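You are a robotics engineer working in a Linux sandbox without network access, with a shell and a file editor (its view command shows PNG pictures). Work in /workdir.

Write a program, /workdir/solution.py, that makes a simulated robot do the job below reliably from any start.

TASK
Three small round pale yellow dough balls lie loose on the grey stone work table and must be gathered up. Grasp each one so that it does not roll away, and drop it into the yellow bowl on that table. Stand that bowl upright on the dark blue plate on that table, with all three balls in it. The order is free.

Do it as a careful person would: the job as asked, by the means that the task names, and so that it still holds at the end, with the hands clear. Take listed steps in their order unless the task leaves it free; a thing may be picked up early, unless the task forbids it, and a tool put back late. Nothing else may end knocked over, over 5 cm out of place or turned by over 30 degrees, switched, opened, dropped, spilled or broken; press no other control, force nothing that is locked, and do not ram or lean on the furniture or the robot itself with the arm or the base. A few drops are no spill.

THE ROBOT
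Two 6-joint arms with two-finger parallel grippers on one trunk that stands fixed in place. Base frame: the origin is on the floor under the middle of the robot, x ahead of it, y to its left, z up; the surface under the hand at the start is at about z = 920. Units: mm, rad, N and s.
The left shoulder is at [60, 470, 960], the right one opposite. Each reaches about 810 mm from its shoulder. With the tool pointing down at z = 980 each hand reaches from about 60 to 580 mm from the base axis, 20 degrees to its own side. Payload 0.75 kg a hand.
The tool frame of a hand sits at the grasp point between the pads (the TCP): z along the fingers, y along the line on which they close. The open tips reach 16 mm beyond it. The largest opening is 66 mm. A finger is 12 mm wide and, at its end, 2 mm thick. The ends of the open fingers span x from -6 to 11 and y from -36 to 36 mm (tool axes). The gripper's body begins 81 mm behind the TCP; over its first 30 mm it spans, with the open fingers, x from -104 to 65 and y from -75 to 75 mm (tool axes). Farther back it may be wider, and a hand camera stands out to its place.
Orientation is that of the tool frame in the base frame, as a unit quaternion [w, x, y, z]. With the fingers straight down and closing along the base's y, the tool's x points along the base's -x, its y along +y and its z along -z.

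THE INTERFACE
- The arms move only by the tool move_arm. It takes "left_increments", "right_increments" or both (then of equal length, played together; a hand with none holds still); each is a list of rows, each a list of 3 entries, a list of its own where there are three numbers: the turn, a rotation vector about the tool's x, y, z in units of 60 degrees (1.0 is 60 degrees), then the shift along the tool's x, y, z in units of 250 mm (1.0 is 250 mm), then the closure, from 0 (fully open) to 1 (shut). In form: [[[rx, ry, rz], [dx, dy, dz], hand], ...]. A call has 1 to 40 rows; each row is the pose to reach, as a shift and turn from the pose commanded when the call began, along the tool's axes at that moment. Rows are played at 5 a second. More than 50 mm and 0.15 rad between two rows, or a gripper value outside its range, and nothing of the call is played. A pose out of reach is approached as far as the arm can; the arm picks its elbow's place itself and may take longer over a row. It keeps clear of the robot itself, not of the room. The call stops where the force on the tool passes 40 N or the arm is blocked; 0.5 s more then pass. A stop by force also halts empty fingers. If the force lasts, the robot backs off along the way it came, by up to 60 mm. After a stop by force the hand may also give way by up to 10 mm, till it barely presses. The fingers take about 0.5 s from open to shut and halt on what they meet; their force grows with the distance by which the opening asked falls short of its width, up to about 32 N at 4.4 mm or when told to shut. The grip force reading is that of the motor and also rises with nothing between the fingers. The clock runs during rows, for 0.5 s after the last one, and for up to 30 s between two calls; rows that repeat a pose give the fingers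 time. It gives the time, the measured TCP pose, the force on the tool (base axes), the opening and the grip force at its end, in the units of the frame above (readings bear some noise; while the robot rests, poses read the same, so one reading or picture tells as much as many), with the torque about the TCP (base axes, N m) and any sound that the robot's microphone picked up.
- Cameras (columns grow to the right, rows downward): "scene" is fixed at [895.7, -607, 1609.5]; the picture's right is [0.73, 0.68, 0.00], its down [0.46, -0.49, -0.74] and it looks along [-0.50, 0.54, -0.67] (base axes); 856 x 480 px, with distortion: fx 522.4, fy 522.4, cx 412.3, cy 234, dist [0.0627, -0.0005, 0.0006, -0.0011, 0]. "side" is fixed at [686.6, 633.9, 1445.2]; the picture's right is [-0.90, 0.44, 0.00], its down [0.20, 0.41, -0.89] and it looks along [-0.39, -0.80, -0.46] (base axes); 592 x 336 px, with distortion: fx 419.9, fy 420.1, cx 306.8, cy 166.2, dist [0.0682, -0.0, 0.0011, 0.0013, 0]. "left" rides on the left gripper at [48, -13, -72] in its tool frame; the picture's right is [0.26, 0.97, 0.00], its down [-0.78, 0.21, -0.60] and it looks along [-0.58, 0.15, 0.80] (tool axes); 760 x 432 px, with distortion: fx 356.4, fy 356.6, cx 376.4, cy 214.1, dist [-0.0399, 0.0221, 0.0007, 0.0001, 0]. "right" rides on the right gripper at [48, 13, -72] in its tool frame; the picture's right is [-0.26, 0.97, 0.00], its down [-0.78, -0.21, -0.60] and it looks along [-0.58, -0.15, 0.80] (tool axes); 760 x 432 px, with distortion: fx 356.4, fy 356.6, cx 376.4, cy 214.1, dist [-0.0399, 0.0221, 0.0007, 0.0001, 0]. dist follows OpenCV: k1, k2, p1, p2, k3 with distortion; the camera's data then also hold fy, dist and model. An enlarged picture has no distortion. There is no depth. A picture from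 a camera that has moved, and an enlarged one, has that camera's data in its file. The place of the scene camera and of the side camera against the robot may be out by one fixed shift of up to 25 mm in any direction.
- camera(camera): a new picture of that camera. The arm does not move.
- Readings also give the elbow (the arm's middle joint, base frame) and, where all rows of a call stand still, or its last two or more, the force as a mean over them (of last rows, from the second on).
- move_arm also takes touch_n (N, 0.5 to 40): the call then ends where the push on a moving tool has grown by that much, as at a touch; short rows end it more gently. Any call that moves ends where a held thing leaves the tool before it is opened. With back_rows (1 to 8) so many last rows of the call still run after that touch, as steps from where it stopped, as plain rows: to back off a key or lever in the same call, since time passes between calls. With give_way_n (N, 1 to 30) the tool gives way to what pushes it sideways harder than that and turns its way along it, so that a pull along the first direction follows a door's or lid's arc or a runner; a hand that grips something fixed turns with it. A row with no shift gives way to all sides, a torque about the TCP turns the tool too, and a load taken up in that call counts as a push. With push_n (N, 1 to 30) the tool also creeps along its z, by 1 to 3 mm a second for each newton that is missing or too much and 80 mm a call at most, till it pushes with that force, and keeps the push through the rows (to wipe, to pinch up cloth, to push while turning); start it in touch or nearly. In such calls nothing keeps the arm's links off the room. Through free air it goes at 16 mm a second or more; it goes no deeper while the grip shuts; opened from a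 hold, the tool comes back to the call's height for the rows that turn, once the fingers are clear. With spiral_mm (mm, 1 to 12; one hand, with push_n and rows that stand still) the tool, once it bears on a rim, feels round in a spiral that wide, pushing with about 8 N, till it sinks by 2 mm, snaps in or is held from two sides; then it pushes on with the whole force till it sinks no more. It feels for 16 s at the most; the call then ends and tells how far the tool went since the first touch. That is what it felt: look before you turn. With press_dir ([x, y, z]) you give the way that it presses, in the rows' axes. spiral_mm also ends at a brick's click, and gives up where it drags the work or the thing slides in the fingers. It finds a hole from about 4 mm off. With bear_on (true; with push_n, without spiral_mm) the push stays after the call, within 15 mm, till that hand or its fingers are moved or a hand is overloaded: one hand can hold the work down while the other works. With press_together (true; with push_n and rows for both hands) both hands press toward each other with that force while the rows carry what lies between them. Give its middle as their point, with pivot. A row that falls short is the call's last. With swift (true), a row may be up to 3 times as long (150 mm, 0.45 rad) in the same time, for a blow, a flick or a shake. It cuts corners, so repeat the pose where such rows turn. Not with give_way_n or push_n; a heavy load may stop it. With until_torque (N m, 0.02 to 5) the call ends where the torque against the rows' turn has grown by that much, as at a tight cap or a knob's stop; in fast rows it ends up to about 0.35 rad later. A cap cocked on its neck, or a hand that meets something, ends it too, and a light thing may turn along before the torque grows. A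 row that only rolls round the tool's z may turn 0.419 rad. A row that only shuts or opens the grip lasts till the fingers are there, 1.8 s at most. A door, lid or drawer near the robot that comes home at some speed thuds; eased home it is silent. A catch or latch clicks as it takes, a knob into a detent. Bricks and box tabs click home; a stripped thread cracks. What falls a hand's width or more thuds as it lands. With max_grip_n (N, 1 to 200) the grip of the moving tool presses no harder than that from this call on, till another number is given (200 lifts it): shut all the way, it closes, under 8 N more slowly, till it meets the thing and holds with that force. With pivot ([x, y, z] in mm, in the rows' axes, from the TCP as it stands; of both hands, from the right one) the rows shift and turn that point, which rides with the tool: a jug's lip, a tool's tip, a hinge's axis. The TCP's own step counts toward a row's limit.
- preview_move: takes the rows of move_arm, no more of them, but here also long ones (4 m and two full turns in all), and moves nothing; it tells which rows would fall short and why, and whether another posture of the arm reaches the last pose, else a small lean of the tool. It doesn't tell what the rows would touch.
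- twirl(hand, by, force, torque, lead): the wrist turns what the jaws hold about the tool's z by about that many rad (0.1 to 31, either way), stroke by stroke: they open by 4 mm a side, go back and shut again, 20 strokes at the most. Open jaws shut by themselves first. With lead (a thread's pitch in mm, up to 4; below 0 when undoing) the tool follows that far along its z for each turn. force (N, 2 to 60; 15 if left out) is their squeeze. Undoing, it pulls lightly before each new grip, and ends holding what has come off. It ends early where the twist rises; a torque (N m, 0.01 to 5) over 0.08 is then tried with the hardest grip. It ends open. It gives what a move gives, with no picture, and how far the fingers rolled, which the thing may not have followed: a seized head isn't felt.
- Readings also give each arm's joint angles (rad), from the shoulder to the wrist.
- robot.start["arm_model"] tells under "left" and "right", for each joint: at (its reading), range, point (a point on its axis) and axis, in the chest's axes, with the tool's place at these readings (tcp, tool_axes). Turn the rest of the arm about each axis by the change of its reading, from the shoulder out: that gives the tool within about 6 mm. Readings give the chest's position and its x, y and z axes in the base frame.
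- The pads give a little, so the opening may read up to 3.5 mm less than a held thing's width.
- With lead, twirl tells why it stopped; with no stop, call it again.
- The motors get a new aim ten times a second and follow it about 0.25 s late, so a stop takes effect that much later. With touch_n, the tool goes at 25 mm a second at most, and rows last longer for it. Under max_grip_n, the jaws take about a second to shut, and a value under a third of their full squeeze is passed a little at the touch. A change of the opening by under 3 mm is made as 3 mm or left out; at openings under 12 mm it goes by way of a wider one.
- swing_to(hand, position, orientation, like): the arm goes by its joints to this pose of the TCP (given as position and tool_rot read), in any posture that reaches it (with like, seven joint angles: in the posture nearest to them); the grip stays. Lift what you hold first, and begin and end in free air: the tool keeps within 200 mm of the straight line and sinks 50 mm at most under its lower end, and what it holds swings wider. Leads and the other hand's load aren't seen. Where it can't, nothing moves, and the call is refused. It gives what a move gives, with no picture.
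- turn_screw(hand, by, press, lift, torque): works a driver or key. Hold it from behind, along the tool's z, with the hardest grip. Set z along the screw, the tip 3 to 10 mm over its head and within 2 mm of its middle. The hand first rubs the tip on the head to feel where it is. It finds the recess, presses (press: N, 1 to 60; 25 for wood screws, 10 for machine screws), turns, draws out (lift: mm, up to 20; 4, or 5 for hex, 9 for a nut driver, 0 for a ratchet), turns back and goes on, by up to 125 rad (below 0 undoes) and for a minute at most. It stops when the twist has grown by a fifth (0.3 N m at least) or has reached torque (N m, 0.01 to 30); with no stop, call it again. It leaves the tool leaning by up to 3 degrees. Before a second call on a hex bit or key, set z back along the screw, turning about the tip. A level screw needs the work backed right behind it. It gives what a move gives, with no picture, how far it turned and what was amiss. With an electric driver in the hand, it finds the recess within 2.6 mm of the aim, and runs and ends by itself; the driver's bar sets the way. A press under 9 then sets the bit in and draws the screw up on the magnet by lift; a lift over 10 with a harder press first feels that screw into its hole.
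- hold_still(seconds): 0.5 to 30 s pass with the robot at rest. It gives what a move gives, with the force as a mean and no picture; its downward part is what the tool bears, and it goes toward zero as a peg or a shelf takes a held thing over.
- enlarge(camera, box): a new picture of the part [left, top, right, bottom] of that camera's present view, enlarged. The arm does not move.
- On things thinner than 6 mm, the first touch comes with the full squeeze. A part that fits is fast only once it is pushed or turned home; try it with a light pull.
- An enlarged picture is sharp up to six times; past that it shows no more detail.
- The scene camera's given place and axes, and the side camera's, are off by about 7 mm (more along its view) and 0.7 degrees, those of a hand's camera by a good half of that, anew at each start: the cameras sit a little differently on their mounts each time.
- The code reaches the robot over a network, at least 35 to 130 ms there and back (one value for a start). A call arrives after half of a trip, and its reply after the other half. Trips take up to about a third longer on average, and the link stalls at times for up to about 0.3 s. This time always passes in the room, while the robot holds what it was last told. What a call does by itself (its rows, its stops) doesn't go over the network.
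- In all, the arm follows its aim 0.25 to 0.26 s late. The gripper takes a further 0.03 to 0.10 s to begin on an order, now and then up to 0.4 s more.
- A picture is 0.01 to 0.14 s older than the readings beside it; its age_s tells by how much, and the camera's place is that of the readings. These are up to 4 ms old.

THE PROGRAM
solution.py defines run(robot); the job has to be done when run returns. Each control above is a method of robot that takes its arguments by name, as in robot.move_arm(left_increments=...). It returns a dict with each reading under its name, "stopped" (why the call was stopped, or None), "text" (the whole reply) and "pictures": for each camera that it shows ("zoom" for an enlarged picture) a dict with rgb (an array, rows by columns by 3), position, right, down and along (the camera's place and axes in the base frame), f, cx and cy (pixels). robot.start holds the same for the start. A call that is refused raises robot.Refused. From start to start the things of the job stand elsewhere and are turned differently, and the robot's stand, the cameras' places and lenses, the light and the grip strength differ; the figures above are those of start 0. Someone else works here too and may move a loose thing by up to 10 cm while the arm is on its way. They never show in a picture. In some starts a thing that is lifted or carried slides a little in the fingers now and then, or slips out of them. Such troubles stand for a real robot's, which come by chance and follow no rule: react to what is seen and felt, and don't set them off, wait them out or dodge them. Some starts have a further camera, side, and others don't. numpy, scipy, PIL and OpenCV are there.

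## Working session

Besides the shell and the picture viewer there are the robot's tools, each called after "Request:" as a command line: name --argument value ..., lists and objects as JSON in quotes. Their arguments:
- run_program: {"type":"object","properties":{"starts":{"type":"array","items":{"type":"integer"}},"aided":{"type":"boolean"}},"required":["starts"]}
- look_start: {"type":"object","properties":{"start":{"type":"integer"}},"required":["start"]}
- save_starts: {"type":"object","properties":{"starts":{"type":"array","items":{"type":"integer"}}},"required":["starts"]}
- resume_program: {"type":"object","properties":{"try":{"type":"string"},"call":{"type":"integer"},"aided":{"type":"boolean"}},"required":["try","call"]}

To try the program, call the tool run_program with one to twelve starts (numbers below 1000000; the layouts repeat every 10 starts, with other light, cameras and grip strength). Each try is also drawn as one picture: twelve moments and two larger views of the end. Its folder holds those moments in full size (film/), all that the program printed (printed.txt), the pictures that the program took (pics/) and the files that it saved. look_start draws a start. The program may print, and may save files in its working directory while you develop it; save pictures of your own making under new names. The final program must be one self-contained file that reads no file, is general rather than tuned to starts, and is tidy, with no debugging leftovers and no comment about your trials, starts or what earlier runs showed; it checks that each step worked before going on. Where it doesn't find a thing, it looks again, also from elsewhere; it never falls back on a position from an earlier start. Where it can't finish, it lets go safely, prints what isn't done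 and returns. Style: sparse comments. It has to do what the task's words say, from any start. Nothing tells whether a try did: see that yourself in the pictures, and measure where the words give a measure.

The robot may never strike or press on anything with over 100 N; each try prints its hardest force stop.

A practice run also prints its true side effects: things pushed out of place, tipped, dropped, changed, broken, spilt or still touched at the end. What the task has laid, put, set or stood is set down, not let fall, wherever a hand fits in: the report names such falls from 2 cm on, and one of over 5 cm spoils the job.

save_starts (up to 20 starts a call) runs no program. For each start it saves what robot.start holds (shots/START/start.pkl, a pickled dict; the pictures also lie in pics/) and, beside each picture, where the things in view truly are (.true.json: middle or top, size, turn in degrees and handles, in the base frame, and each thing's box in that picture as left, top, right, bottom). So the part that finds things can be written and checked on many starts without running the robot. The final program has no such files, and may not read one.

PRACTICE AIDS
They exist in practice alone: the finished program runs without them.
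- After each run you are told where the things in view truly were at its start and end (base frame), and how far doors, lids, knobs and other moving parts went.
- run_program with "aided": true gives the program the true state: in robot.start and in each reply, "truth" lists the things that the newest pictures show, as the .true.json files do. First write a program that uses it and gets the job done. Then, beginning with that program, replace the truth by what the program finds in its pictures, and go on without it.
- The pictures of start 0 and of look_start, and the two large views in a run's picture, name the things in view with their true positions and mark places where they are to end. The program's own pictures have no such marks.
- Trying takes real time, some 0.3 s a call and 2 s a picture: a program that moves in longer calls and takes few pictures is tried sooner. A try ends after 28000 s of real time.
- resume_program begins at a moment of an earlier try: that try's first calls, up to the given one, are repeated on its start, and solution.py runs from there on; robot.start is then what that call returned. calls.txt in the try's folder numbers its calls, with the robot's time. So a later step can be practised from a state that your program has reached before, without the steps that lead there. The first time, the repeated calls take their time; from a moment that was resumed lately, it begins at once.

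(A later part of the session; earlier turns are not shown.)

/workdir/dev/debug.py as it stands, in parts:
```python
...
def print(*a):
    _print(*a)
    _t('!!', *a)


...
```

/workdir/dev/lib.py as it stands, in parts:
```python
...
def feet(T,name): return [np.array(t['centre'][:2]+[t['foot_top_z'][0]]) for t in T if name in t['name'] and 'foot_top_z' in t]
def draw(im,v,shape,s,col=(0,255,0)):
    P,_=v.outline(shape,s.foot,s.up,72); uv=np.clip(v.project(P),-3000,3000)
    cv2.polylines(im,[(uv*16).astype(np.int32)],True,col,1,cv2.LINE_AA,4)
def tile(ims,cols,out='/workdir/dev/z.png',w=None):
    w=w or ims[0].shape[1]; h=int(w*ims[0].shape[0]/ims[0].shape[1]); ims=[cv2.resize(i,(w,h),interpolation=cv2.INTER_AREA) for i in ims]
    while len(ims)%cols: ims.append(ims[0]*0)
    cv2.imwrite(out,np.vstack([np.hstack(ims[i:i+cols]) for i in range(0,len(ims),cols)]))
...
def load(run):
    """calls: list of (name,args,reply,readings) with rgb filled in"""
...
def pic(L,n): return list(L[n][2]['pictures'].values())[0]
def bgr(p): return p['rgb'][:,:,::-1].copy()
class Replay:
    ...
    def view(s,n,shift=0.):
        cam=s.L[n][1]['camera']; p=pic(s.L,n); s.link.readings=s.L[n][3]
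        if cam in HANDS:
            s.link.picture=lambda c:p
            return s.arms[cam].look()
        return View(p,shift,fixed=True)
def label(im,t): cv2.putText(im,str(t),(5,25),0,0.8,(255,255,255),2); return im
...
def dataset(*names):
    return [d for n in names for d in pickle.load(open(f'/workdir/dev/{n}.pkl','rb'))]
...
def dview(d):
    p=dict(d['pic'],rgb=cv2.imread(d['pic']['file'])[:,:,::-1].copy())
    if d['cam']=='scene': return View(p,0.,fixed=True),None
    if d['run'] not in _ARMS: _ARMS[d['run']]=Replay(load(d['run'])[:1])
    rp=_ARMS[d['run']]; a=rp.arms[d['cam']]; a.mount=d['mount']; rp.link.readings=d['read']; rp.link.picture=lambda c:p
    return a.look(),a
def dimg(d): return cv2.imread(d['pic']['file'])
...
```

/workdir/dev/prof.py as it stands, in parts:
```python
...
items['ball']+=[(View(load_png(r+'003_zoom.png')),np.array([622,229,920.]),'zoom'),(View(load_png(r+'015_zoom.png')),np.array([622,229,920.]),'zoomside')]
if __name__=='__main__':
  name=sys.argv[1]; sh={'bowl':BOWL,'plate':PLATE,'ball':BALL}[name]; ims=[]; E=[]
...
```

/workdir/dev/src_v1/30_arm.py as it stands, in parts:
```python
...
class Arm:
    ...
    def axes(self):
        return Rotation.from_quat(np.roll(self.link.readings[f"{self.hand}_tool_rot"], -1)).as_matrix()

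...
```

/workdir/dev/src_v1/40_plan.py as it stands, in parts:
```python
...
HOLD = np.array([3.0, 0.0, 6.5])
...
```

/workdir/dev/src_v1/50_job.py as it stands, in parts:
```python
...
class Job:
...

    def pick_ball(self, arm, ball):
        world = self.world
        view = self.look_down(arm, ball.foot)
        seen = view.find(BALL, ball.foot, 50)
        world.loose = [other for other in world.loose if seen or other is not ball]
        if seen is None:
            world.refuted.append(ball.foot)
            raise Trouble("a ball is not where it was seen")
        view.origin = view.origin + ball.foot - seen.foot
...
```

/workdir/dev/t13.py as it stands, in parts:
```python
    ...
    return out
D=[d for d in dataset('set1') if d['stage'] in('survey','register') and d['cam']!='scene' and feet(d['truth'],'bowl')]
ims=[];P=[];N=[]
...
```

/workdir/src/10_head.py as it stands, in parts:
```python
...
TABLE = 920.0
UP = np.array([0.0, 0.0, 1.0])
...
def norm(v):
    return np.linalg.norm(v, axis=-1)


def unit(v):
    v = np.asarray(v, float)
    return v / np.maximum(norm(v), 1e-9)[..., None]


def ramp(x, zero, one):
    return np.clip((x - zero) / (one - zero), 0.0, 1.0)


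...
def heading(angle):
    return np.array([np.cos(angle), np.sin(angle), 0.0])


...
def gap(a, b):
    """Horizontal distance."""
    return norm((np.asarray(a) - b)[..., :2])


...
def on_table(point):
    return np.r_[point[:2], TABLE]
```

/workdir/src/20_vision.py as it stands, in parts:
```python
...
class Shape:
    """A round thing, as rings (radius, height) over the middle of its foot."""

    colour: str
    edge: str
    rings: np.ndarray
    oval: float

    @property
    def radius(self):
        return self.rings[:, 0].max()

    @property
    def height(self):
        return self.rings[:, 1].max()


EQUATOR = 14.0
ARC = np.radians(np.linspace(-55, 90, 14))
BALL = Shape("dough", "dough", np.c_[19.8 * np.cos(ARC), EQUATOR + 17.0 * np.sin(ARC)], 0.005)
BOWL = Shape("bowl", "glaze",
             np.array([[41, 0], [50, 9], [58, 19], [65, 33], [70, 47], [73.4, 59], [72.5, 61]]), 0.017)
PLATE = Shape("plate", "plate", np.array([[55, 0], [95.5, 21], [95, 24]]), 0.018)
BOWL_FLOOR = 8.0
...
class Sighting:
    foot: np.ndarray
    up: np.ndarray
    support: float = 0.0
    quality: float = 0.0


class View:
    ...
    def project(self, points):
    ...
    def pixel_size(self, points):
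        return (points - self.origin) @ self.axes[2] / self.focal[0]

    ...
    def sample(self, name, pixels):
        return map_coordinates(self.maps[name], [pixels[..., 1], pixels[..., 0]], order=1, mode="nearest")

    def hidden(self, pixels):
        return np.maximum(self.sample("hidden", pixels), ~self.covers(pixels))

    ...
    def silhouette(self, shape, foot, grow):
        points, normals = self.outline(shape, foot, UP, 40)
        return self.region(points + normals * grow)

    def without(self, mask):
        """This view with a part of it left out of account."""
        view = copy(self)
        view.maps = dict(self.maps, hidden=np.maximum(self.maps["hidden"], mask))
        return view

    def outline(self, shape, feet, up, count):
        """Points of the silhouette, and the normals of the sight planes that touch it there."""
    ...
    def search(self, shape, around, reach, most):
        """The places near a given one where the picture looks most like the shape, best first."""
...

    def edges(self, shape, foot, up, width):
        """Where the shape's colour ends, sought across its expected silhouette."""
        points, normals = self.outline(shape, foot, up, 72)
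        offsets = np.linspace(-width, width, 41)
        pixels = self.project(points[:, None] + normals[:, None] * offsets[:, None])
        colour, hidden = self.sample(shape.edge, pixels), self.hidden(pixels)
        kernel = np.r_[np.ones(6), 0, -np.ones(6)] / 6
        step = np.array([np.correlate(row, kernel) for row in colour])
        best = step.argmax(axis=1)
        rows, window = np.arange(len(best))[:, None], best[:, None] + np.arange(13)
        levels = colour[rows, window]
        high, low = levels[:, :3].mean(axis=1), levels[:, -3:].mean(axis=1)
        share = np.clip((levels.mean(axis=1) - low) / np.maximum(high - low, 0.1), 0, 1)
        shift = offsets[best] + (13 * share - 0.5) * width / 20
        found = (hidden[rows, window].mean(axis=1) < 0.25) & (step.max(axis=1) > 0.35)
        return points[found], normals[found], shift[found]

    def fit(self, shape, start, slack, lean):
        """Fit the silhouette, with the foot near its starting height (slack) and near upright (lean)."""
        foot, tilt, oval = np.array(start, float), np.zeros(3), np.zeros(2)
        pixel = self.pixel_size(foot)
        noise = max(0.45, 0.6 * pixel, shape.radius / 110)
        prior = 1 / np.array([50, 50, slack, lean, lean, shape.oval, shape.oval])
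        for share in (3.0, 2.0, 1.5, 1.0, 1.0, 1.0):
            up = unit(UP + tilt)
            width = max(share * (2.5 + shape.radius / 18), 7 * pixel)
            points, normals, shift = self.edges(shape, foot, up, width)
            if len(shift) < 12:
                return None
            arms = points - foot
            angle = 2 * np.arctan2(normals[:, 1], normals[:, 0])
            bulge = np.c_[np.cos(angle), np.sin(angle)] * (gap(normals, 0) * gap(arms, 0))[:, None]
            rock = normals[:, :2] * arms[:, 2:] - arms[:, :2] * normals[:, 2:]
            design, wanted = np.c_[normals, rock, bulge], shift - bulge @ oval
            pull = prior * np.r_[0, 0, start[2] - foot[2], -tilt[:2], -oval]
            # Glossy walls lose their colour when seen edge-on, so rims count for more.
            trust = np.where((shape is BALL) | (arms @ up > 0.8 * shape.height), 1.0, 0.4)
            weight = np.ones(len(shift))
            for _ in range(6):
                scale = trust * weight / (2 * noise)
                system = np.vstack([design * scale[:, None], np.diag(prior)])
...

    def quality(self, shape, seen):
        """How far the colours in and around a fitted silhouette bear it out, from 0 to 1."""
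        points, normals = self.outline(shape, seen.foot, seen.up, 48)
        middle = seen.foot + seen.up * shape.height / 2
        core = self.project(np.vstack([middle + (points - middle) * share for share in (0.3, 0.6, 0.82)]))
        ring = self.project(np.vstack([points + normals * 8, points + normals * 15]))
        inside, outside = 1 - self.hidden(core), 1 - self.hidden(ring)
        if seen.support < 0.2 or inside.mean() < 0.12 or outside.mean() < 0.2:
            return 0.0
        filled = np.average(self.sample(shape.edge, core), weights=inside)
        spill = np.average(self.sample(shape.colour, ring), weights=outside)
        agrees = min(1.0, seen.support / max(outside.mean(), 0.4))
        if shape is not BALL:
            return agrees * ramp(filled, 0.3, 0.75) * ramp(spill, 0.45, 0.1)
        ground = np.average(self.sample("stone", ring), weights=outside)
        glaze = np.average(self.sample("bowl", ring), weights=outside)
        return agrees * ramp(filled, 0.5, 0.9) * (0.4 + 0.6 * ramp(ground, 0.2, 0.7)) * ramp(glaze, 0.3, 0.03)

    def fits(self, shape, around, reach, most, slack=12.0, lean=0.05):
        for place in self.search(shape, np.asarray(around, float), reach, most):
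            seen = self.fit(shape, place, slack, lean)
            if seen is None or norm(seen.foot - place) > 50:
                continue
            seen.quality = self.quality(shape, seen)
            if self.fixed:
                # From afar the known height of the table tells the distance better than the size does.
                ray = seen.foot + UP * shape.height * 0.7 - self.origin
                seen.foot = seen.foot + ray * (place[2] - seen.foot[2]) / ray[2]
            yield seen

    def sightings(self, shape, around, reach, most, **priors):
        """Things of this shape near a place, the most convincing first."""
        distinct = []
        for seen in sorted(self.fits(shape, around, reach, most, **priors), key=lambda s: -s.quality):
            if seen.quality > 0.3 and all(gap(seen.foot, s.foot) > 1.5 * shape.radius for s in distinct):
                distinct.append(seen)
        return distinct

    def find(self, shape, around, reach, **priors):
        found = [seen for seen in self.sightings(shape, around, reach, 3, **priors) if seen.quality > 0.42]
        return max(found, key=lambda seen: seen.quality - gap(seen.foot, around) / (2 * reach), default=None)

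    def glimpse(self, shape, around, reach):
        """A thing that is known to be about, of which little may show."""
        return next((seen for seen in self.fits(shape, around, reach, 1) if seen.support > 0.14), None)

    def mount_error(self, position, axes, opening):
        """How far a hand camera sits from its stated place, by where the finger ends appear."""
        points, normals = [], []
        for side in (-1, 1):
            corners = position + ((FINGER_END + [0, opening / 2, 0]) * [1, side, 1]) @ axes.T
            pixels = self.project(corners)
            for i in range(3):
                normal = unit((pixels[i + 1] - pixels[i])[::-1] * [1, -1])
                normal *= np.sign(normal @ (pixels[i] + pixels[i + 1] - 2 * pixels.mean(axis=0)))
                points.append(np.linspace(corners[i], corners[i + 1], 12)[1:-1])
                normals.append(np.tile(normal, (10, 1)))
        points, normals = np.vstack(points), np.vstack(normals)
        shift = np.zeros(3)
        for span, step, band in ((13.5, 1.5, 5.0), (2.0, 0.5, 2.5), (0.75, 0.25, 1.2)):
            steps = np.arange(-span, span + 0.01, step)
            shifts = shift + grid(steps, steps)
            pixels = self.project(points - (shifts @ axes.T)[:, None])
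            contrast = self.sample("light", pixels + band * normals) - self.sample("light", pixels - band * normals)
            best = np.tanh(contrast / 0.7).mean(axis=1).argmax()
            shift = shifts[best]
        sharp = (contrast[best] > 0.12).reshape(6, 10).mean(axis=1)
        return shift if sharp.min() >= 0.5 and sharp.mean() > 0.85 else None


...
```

```bash
cd /workdir && time python3 dev/t1.py 0 40 scene
```

```text
0 scene  off [-45.  14.] spread 19
5 scene  second bowl 0.48/1.00 off [-4. 11.] spread 3
8 scene  second bowl 0.37/0.98 off [-3.  9.] spread 4
9 scene  second bowl 0.30/1.00 off [-23.   7.] spread 4
10 scene  second bowl 0.63/1.00 off [-30. -18.] spread 7
11 scene  second bowl 0.47/0.95 off [-0. 13.] spread 4
14 scene  second bowl 0.47/0.88 off [ -3. -18.] spread 4
16 scene  off [-33.  11.] spread 11
18 scene  second bowl 0.51/1.00 off [15. -2.] spread 4
19 scene  off [-4.  7.] spread 10
23 scene  second bowl 0.37/1.00 off [-16.   9.] spread 3
24 scene  second bowl 0.33/1.00 off [ -2. -20.] spread 1
26 scene  off [-37. -15.] spread 11
27 scene  second bowl 0.72/1.00 off [-35. -23.] spread 9
37 scene  second bowl 0.54/0.95 off [  1. -10.] spread 9
38 scene  second bowl 0.42/0.94 off [-6.  8.] spread 6
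good [0.5  0.55 0.62 0.83] {'bowl': array([0.71, 0.79, 0.88, 1.  ]), 'plate': array([0.64, 0.66, 0.68, 0.77])}
25
[[   0.72    9.    384.9    65.98]
 [   0.56   16.    368.47  -68.  ]
 [   0.54    4.    440.76 -184.6 ]
 [   0.54   31.    398.75 -144.94]
 [   0.52    9.    351.45   16.18]
 [   0.51    2.    386.69   -0.55]
 [   0.5    18.    427.22 -132.2 ]
 [   0.49   37.    359.24  -98.4 ]]
real	0m18.801s
user	0m22.595s
sys	0m0.452s
```

```bash
cd /workdir/dev && cat > t14.py <<'E'
from lib import *
from multiprocessing import Pool
# hand-camera ball finding: recall and false finds
def one(d):
    v,a=dview(d); T=d['truth']; out=[]
    ray=v.axes[2]; C=on_table(v.origin+ray*(TABLE-v.origin[2])/ray[2])
    bowl=feet(T,'bowl')
    if bowl:
        b=v.glimpse(BOWL,bowl[0],35)
        v=v.without(v.silhouette(BOWL,b.foot if b else bowl[0],3))
    S=v.sightings(BALL,C,260,8)
    balls=[f for f in feet(T,'ball') if f[2]<924 and not(bowl and gap(f,bowl[0])<70)]
    for f in balls:
        s=v.find(BALL,f,40)
        P,_=v.outline(BALL,f,UP,24); vis=1-v.hidden(v.project(P)).mean()
        if vis>0.6 and gap(f,C)<200: out.append(('T',s.quality if s else 0,d['run'],d['n'],f,vis))
    for s in S:
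        if all(gap(s.foot,f)>40 for f in balls): out.append(('F',s.quality,d['run'],d['n'],s.foot,0))
    return out
if __name__=='__main__':
    D=[d for d in dataset(*sys.argv[1:]) if d['stage'] in('survey','register','pick_ball') and d['cam']!='scene']
    with Pool(2) as p: R=[r for o in p.map(one,D,chunksize=20) for r in o]
    T=sorted([r for r in R if r[0]=='T'],key=lambda r:r[1]); F=sorted([r for r in R if r[0]=='F'],key=lambda r:-r[1])
    print(len(T),np.percentile([r[1] for r in T],[1,3,10,50])*100,len(F))
    ims=[]; by={(d['run'],d['n']):d for d in D}
    for r in T[:12]+F[:8]:
        print(r[0],'%.2f'%r[1],*r[2:5],'%.2f'%r[5]); d=by[r[2],r[3]]; v,a=dview(d); im=dimg(d); draw(im,v,BALL,Sighting(r[4],UP),(0,255,0) if r[0]=='T' else (0,0,255))
        c=v.project(r[4][None]+UP*14)[0]
        ims.append(label(cv2.getRectSubPix(im,(300,300),tuple(map(float,c))),f"{r[0]} {r[2][9:]} {r[3]} {r[1]:.2f}"))
    tile(ims,5)
E
time python3 t14.py set1
```

```text
398 [60.3 73.5 82.  97.5] 12
T 0.00 007_start5 15 [595. 144. 920.] 0.87
T 0.00 007_start5 17 [595. 144. 920.] 0.97
T 0.48 007_start2 42 [622. 228. 920.] 0.67
T 0.59 007_start7 11 [418.  63. 920.] 0.92
T 0.60 007_start5 17 [570.  23. 920.] 0.98
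T 0.61 007_start13 48 [534.  26. 920.] 0.91
T 0.64 006_start0 64 [400.  53. 920.] 0.94
T 0.64 007_start7 8 [418.  63. 920.] 1.00
T 0.71 007_start3 41 [534.  26. 920.] 0.83
T 0.71 007_start6 5 [472.  99. 920.] 1.00
T 0.72 007_start3 224 [497.   5. 920.] 0.98
T 0.73 006_start0 5 [514. 135. 920.] 0.98
F 0.75 007_start9 82 [921.7 314.5 915.1] 0.00
F 0.55 007_start3 327 [709.7 192.4 922.6] 0.00
F 0.50 007_start6 194 [401.7 -65.6 927.3] 0.00
F 0.38 007_start3 69 [731.3 245.7 921.3] 0.00
F 0.35 007_start3 300 [747.8 220.4 917.1] 0.00
F 0.33 007_start1 11 [669.7 139.7 928.1] 0.00
F 0.33 007_start3 135 [711.4 189.3 927.3] 0.00
F 0.33 007_start13 108 [774.6 260.6 910.5] 0.00
real	1m20.443s
user	2m15.975s
sys	0m7.472s
```

View /workdir/dev/z.png

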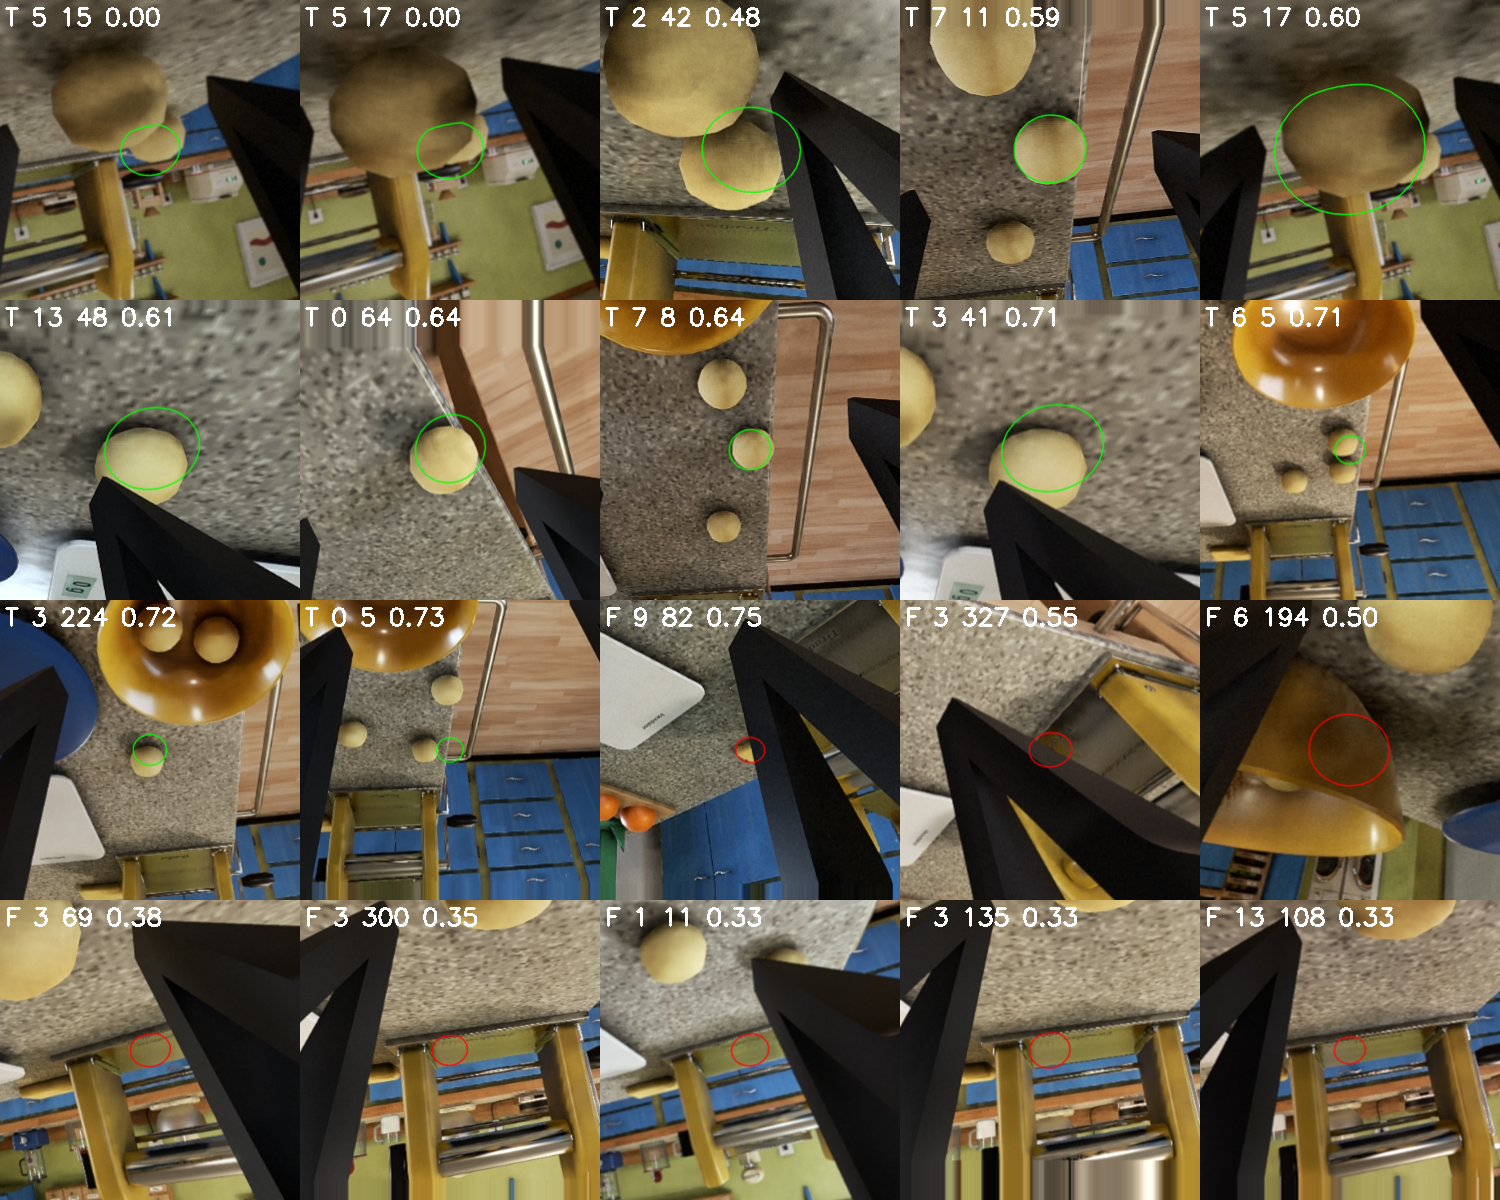

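```bash
cd /workdir && python3 - <<'E'
p='src/20_vision.py'; s=open(p).read()
a=s.index('    def edges(self'); b=s.index('    def quality(self')
s=s[:a]+'''    def edges(self, shape, foot, up, width):
        """Where the shape's colour ends, sought across its expected silhouette, and how much of that is in view."""
        points, normals = self.outline(shape, foot, up, shape.detail)
        offsets = np.linspace(-width, width, 41)
        pixels = self.project(points[:, None] + normals[:, None] * offsets[:, None])
        colour, hidden = self.sample(shape.edge, pixels), self.hidden(pixels)
        kernel = np.r_[np.ones(6), 0, -np.ones(6)] / 6
        step = np.array([np.correlate(row, kernel) for row in colour])
        best = step.argmax(axis=1)
        rows, window = np.arange(len(best))[:, None], best[:, None] + np.arange(13)
        levels = colour[rows, window]
        high, low = levels[:, :3].mean(axis=1), levels[:, -3:].mean(axis=1)
        share = np.clip((levels.mean(axis=1) - low) / np.maximum(high - low, 0.1), 0, 1)
        shift = offsets[best] + (13 * share - 0.5) * width / 20
        found = (hidden[rows, window].mean(axis=1) < 0.25) & (step.max(axis=1) > 0.35)
        return points[found], normals[found], shift[found], (found | (hidden[:, 14:27].mean(axis=1) < 0.25)).mean()

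    def fit(self, shape, start, slack=12.0, lean=0.05, stray=50.0, up=UP):
        """Fit the silhouette, starting from a pose that may be off in height (slack), tilt (lean) and place (stray)."""
        foot, tilt, oval = np.array(start, float), np.zeros(3), np.zeros(2)
        pixel = self.pixel_size(foot)
        noise = max(0.45, 0.6 * pixel, shape.radius / 110)
        prior = 1 / np.array([stray, stray, slack, lean, lean, shape.oval, shape.oval])
        for share in (3.0, 2.0, 1.5, 1.0, 1.0, 1.0):
            axis = unit(up + tilt)
            width = max(share * (2.5 + shape.radius / 18), 7 * pixel)
            points, normals, shift, shown = self.edges(shape, foot, axis, width)
            if len(shift) < 12:
                return None
            arms = points - foot
            angle = 2 * np.arctan2(normals[:, 1], normals[:, 0])
            bulge = np.c_[np.cos(angle), np.sin(angle)] * (gap(normals, 0) * gap(arms, 0))[:, None]
            rock = normals[:, :2] * arms[:, 2:] - arms[:, :2] * normals[:, 2:]
            design, wanted = np.c_[normals, rock, bulge], shift - bulge @ oval
            pull = prior * np.r_[start - foot, -tilt[:2], -oval]
            # Glossy walls lose their colour when seen edge-on, so rims count for more.
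            trust = np.where((shape is BALL) | (arms @ axis > 0.8 * shape.height), 1.0, 0.4)
            weight = np.ones(len(shift))
            for _ in range(6):
                scale = trust * weight / (noise * np.sqrt(shape.detail / 18))
                system = np.vstack([design * scale[:, None], np.diag(prior)])
                change = np.linalg.lstsq(system, np.r_[wanted * scale, pull], rcond=None)[0]
                miss = trust * (wanted - design @ change) / noise
                weight = 1 / (1 + (miss / (1.5 * share)) ** 2)
            foot, oval = foot + change[:3], oval + change[5:]
            tilt[:2] += change[3:5]
        return Sighting(foot, unit(up + tilt), (np.abs(miss) < 2.5).sum() / shape.detail, shown)

'''+s[b:]
s=s.replace('''    support: float = 0.0
    quality''','''    support: float = 0.0
    shown: float = 0.0
    quality''')
s=s.replace('''    oval: float

''','''    oval: float
    detail: int

''')
s=s.replace("17.0 * np.sin(ARC)], 0.005)","17.0 * np.sin(ARC)], 0.005, 72)").replace("[72.5, 61]]), 0.017)","[72.5, 61]]), 0.017, 180)").replace("[95, 24]]), 0.018)","[95, 24]]), 0.018, 180)")
a=s.index('    def fits(self'); b=s.index('    def mount_error(self')
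s=s[:a]+'''    def fits(self, shape, places, **priors):
        for place in places:
            seen = self.fit(shape, place, **priors)
            if seen is None or norm(seen.foot - place) > 50:
                continue
            seen.quality = self.quality(shape, seen)
            if self.fixed:
                # From afar the known height of the table tells the distance better than the size does.
                ray = seen.foot + UP * shape.height * 0.7 - self.origin
                seen.foot = seen.foot + ray * (place[2] - seen.foot[2]) / ray[2]
            yield seen

    def sightings(self, shape, around, reach, most, **priors):
        """Things of this shape near a place, the most convincing first."""
        distinct = []
        fits = self.fits(shape, self.search(shape, around, reach, most), **priors)
        for seen in sorted(fits, key=lambda seen: -seen.quality):
            if seen.quality > 0.3 and all(gap(seen.foot, s.foot) > 1.5 * shape.radius for s in distinct):
                distinct.append(seen)
        return distinct

    def find(self, shape, around, reach, **priors):
        found = [seen for seen in self.sightings(shape, around, reach, 3, **priors) if seen.quality > 0.42]
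        return max(found, key=lambda seen: seen.quality - gap(seen.foot, around) / (2 * reach), default=None)

    def glimpse(self, shape, around, reach, **priors):
        """A thing that is known to be about, of which little may show."""
        places = [around] + self.search(shape, around, reach, 2)
        found = [seen for seen in self.fits(shape, places, **{"slack": 5.0, "stray": 12.0} | priors)
                 if seen.support > max(0.08, 0.5 * seen.shown) and gap(seen.foot, around) < reach + 10]
        return max(found, key=lambda seen: seen.support * (1 - gap(seen.foot, around) / (4 * reach)), default=None)

'''+s[b:]
open(p,'w').write(s)
E
cd dev; cat > t15.py <<'E'
from lib import *
from multiprocessing import Pool
def prep(d):
    v,a=dview(d)
    if 30<a.width<46 and d['stage']=='drop_ball': v=v.without(v.silhouette(BALL,a.position+a.axes@HOLD-UP*EQUATOR,8))
    return v,a
def one(d):
    v,a=prep(d); T=d['truth']; b=feet(T,'bowl')
    if not b or b[0][2]>930: return None
    b=b[0]; rng=np.random.default_rng(d['n']); R=[]
    for off in (0,15,15,30,30,80,80):
        st=b+heading(rng.uniform(0,7))*off
        R.append(v.glimpse(BOWL,st,40))
    return d['run'],d['n'],d['stage'],b,R
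if __name__=='__main__':
    D=[d for d in dataset(*sys.argv[1:]) if d['stage'] in('drop_ball','pick_bowl') and d['cam']!='scene']
    with Pool(2) as p: O=[o for o in p.map(one,D,chunksize=10) if o]
    ims=[]; by={(d['run'],d['n']):d for d in D}; E=[]
    for run,n,stage,b,R in O:
        ok=[r for r in R[:5] if r]; spread=max((norm(r.foot-ok[0].foot) for r in ok),default=0)
        if R[0]: E.append(R[0].foot-b)
        wrong=[r for r in R[5:] if r and gap(r.foot,b)>20]
        if len(ok)<5 or spread>5 or wrong or gap(R[0].foot,b)>15:
            print(run,n,stage,''.join('+' if r else '-' for r in R),'spread %.0f'%spread,*(('err',ok[0].foot-b,'sup %.2f/%.2f'%(ok[0].support,ok[0].shown)) if ok else ()),'WRONG %s %.2f/%.2f'%(wrong[0].foot-b,wrong[0].support,wrong[0].shown) if wrong else '')
            d=by[run,n]; v,a=prep(d); im=dimg(d); draw(im,v,BOWL,Sighting(b,UP),(255,255,255))
            for r in R:
                if r: draw(im,v,BOWL,r,(0,255,0) if gap(r.foot,b)<20 else (0,0,255))
            ims.append(label(im,f'{run[9:]} {n}'))
    print(len(O),np.percentile(np.abs(E),[50,90,100],axis=0))
    if ims: tile(ims[:16],4,w=480)
E
time python3 t15.py set1
```

```text
006_start0 26 drop_ball ------- spread 0 
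006_start0 31 drop_ball +++++-- spread 2 err [ 11.3 -13.4   2.2] sup 0.90/1.00 
006_start0 52 drop_ball --+++-- spread 6 err [ 8.7 -8.8  0.4] sup 0.17/0.26 
006_start0 82 drop_ball +++++-- spread 2 err [ 11.4 -12.8   2.2] sup 0.73/0.93 
006_start4 26 drop_ball ------- spread 0 
006_start4 76 drop_ball ++++++- spread 1 err [ 0.2 -0.6  5. ] sup 0.53/0.63 WRONG [-35.1  19.    7.4] 0.29/0.36
007_start1 137 pick_bowl +++++-- spread 8 err [ 0.2 -2.5 -1.5] sup 0.26/0.28 
007_start13 82 drop_ball -+++--- spread 1 err [4.2 4.6 1.2] sup 0.26/0.28 
007_start3 76 drop_ball ++-++-- spread 37 err [-14.6 -15.9  -4.5] sup 0.11/0.21 
007_start3 82 drop_ball -+-+--- spread 4 err [12.9  3.9 -8.1] sup 0.15/0.21 
007_start3 115 drop_ball +--++-- spread 42 err [-18.  -20.8  -0.9] sup 0.10/0.19 
007_start3 244 drop_ball ----+-- spread 0 err [11.4  3.5 -7. ] sup 0.14/0.20 
007_start3 274 drop_ball -+-+--- spread 26 err [-13.6   2.8  -4.4] sup 0.11/0.21 
007_start3 313 drop_ball --+---- spread 0 err [11.3  2.1 -7.2] sup 0.16/0.20 
007_start5 22 drop_ball ++++--- spread 2 err [ 3.  -5.9  0.5] sup 0.29/0.33 
007_start5 25 drop_ball +++-+-- spread 2 err [ 3.2 -5.8  0.4] sup 0.29/0.33 
007_start5 112 drop_ball +++++-- spread 5 err [-2.   4.7 -4.1] sup 0.20/0.21 
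007_start6 167 drop_ball ++++--- spread 4 err [-6.  -4.1  2.6] sup 0.11/0.11 
007_start6 170 drop_ball +++++-- spread 6 err [-6.1 -3.7  2.7] sup 0.11/0.11 
007_start6 217 pick_bowl ++++--- spread 1 err [ 2.  -3.9  0.8] sup 0.29/0.29 
007_start7 22 drop_ball +++---- spread 2 err [0.8 1.4 1.2] sup 0.24/0.24 
007_start7 25 drop_ball +++-+-- spread 1 err [0.3 1.2 1.4] sup 0.23/0.23 
007_start7 113 pick_bowl +++++-- spread 7 err [-3.4 -0.8 -1. ] sup 0.26/0.42 
007_start8 85 pick_bowl +++++-- spread 2 err [  8.9 -20.    1.8] sup 0.92/1.00 
007_start8 88 pick_bowl +++++-- spread 37 err [-3.1 -2.8 -6.4] sup 0.56/0.61 
007_start8 90 pick_bowl +-+++-- spread 26 err [-5.6  9.1 -3.5] sup 0.54/0.79 
007_start8 92 pick_bowl +++++-- spread 11 err [-16.7   8.3   3.3] sup 0.42/0.51 
007_start8 103 pick_bowl +++++-- spread 1 err [  7.8 -19.5   2.2] sup 0.91/1.00 
007_start8 106 pick_bowl +++++-- spread 7 err [-4.4  0.  -6.3] sup 0.48/0.57 
007_start8 108 pick_bowl +++++++ spread 2 err [-11.3   9.3  -1.8] sup 0.44/0.51 WRONG [25.2 25.2 -6.4] 0.49/0.98
007_start8 112 pick_bowl ++-++-+ spread 17 err [21.5 34.8  4.7] sup 0.51/0.65 WRONG [ 69.5 -36.7   5.9] 0.22/0.42
118 [[ 3.9  4.1  2.3]
 [ 8.  10.1  5.1]
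 [21.5 34.8  9.7]]
real	0m42.509s
user	1m8.544s
sys	0m3.507s
```

View /workdir/dev/z.png

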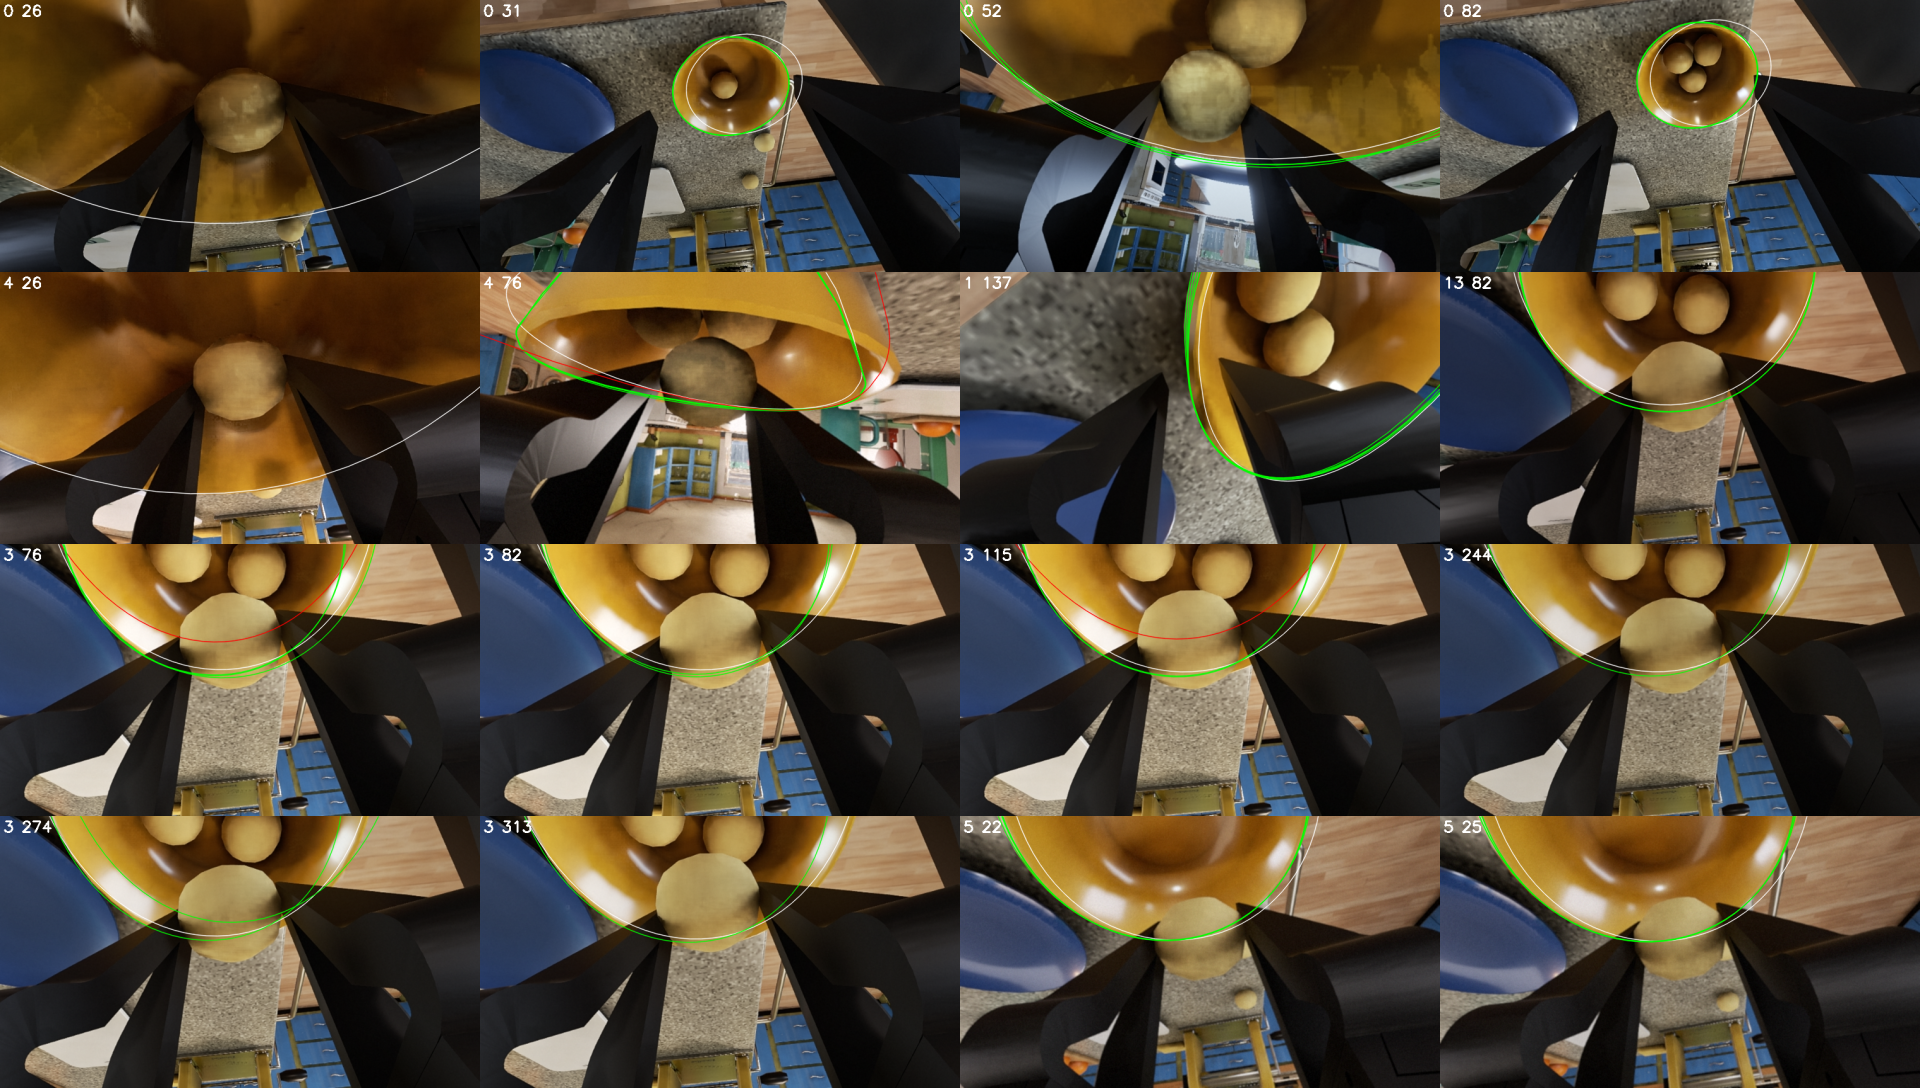

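```bash
cd /workdir && python3 - <<'E'
p='src/20_vision.py'; s=open(p).read()
s=s.replace('''        kernel = np.r_[np.ones(6), 0, -np.ones(6)] / 6
''','''        glare = ramp(self.sample("light", pixels), 5.2, 5.4)
        colour = np.maximum(colour, glare * np.maximum.accumulate(colour[:, ::-1], axis=1)[:, ::-1] * (shape is not BALL))
        kernel = np.r_[np.ones(6), 0, -np.ones(6)] / 6
''')
open(p,'w').write(s)
E
cd dev; time python3 t15.py set1; cp z.png z1.png
cat > t16.py <<'E'
from lib import *
ims=[]
for run in sorted(os.listdir('../runs')):
    if not re.match(sys.argv[1],run): continue
    L=load(run); rp=Replay(L); ref=None
    for n,(name,args,o,last) in enumerate(L):
        if name!='camera' or args['camera']=='scene': continue
        h=args['camera']; w=last[h+'_width']; T=o['truth']; b=[t for t in T if 'bowl' in t['name']]
        if w>35 or not b: continue
        b=b[0]; v=rp.view(n); a=rp.arms[h]
        if w>12:
            s=v.glimpse(BOWL,feet(T,'bowl')[0],30)
            if s: ref=((s.foot-a.position)@a.axes,UP@a.axes,s.foot+UP*30.5-np.array(b['centre']))
            continue
        if ref is None: continue
        foot,up=a.position+a.axes@ref[0],a.axes@ref[1]
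        s=v.glimpse(BOWL,foot,30,slack=12,lean=0.12,up=up)
        c=np.array(b['centre'])+ref[2]
        im=bgr(pic(L,n)); draw(im,v,BOWL,Sighting(foot,up),(255,255,255))
        if s: draw(im,v,BOWL,s)
        ims.append(label(im,f'{run[9:]} {n}'))
        print(run,n,'true tilt',b['tilt'],'true-exp',c-foot-up*30.5,*(('| tilt %.0f'%np.degrees(np.arccos(s.up[2])),'fit-exp',s.foot+s.up*30.5-foot-up*30.5,'foot',s.foot-foot,'sup %.2f/%.2f'%(s.support,s.shown)) if s else ()))
tile(ims[:20],4,w=480)
E
python3 t16.py '00[67]'
```

```text
006_start0 26 drop_ball ------- spread 0 
006_start0 31 drop_ball +++++-- spread 2 err [ 11.3 -13.4   2.2] sup 0.90/1.00 
006_start0 52 drop_ball --+++-- spread 6 err [ 8.7 -8.8  0.4] sup 0.17/0.26 
006_start0 82 drop_ball +++++-- spread 2 err [ 11.4 -12.5   2. ] sup 0.74/0.93 
006_start4 26 drop_ball ------- spread 0 
006_start4 74 drop_ball +++++-- spread 6 err [ 2.   5.8 -1.1] sup 0.39/0.59 
006_start4 76 drop_ball ++++++- spread 7 err [0.  5.9 5.5] sup 0.48/0.64 WRONG [-35.2  17.6   8.8] 0.27/0.37
007_start1 137 pick_bowl +++++-- spread 8 err [ 0.2 -2.5 -1.5] sup 0.26/0.28 
007_start2 233 pick_bowl +++++-- spread 8 err [ 0.9 -2.9 -1.4] sup 0.32/0.32 
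007_start3 82 drop_ball +++++-- spread 6 err [2.5 4.8 2.7] sup 0.20/0.20 
007_start5 112 drop_ball +++++-- spread 5 err [-2.   4.7 -4.1] sup 0.20/0.21 
007_start6 167 drop_ball ++++--- spread 12 err [-5.8 -4.6  2.5] sup 0.09/0.11 
007_start6 170 drop_ball +++++-- spread 10 err [-6.1 -3.7  2.7] sup 0.11/0.11 
007_start6 217 pick_bowl ++++--- spread 1 err [ 2.  -3.9  0.8] sup 0.29/0.29 
007_start7 22 drop_ball +++++-- spread 6 err [0.7 1.3 1.2] sup 0.24/0.24 
007_start7 113 pick_bowl +++++-- spread 7 err [-3.4 -0.9 -1. ] sup 0.26/0.42 
007_start8 85 pick_bowl +++++-- spread 2 err [  8.9 -20.    1.9] sup 0.96/1.00 
007_start8 88 pick_bowl +++++-- spread 21 err [-3.1 -2.8 -6.4] sup 0.56/0.61 
007_start8 90 pick_bowl +-++--- spread 6 err [-5.2  9.1 -3.7] sup 0.56/0.79 
007_start8 92 pick_bowl +++++-- spread 11 err [-16.7   8.3   3.3] sup 0.42/0.51 
007_start8 103 pick_bowl +++++-- spread 1 err [  7.8 -19.5   2.2] sup 0.97/1.00 
007_start8 106 pick_bowl +++++-- spread 6 err [-3.9  0.3 -6.5] sup 0.43/0.55 
007_start8 108 pick_bowl +++++++ spread 1 err [-10.7   9.   -2.2] sup 0.44/0.50 WRONG [24.9 25.  -6.4] 0.49/0.98
007_start8 112 pick_bowl ++-++-+ spread 16 err [21.5 34.8  4.7] sup 0.51/0.65 WRONG [ 69.6 -36.5   5.9] 0.23/0.42
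118 [[ 3.6  4.6  2.3]
 [ 6.9  9.8  5. ]
 [21.5 34.8  8.5]]
006_start0 98 true tilt 6 true-exp [-4.4 -5.1  5.5] | tilt 2 fit-exp [-2.7 -5.8 -2.8] foot [-2.9 -4.4 -2.8] sup 0.10/0.10
006_start0 101 true tilt 6 true-exp [-6.8 -2.8  4.2] | tilt 3 fit-exp [-5.8 -3.3 -3.9] foot [-5.6 -1.6 -3.8] sup 0.11/0.11
006_start0 106 true tilt 10 true-exp [-9.2 -2.9  8.2] | tilt 2 fit-exp [-4.  13.   0.1] foot [-3.8 12.   0.1] sup 0.13/0.15
006_start4 97 true tilt 1 true-exp [2.5 0.8 2. ] | tilt 1 fit-exp [1.  0.2 2.1] foot [0.6 0.8 2.1] sup 0.11/0.11
006_start4 100 true tilt 1 true-exp [3.4 1.  1.8] | tilt 1 fit-exp [-5.2  1.1  5.2] foot [-5.8  0.9  5.2] sup 0.12/0.12
006_start4 103 true tilt 2 true-exp [3.3 1.9 2.1] | tilt 3 fit-exp [ 1.5 -0.5  2.2] foot [1.3 0.7 2.2] sup 0.11/0.11
007_start1 142 true tilt 4 true-exp [ 4.  -4.   4.1] | tilt 2 fit-exp [ 2.5 -2.6 -1.3] foot [ 1.8 -1.9 -1.3] sup 0.11/0.11
007_start1 147 true tilt 5 true-exp [ 4.1 -4.2  4.1]
007_start13 186 true tilt 3 true-exp [ 4.3 -5.7  1.9] | tilt 0 fit-exp [ 3.2 -6.2  3.4] foot [ 3.2 -5.8  3.4] sup 0.09/0.09
007_start13 191 true tilt 4 true-exp [ 4.9 -6.4  2.1]
007_start2 238 true tilt 3 true-exp [ -6.7   2.5 -10. ]
007_start2 243 true tilt 6 true-exp [-6.1  2.7 -8.8]
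007_start5 191 true tilt 5 true-exp [ 7.1 -0.9  7.1] | tilt 3 fit-exp [ 7.2 -0.1  7.3] foot [6.3 1.5 7.4] sup 0.13/0.14
007_start5 195 true tilt 6 true-exp [ 6.6 -1.2  7.3] | tilt 3 fit-exp [ 6.7 -0.3  7.3] foot [6.  1.  7.3] sup 0.13/0.13
007_start6 224 true tilt 10 true-exp [-18.6   6.9 -16.4]
007_start6 229 true tilt 13 true-exp [-14.3  15.3 -23.4]
007_start6 234 true tilt 8 true-exp [ -7.2  18.4 -10.6]
007_start7 118 true tilt 4 true-exp [0.5 6.4 4.7] | tilt 1 fit-exp [ 7.4 -4.5  6.2] foot [ 6.6 -4.   6.2] sup 0.12/0.15
007_start7 123 true tilt 4 true-exp [0.5 7.3 5.3] | tilt 3 fit-exp [5.  7.9 5. ] foot [5.1 6.1 5.1] sup 0.16/0.16
007_start8 119 true tilt 15 true-exp [-27.4 -47.1  28.4] | tilt 6 fit-exp [ 13.7 -17.3   3.6] foot [ 12.  -14.4   3.8] sup 0.15/0.26
007_start8 124 true tilt 16 true-exp [-28.5 -50.2  27.8] | tilt 6 fit-exp [ 17.4 -16.9   7.7] foot [ 14.8 -14.5   7.8] sup 0.18/0.22
real	0m34.465s
user	0m55.299s
sys	0m2.691s
```

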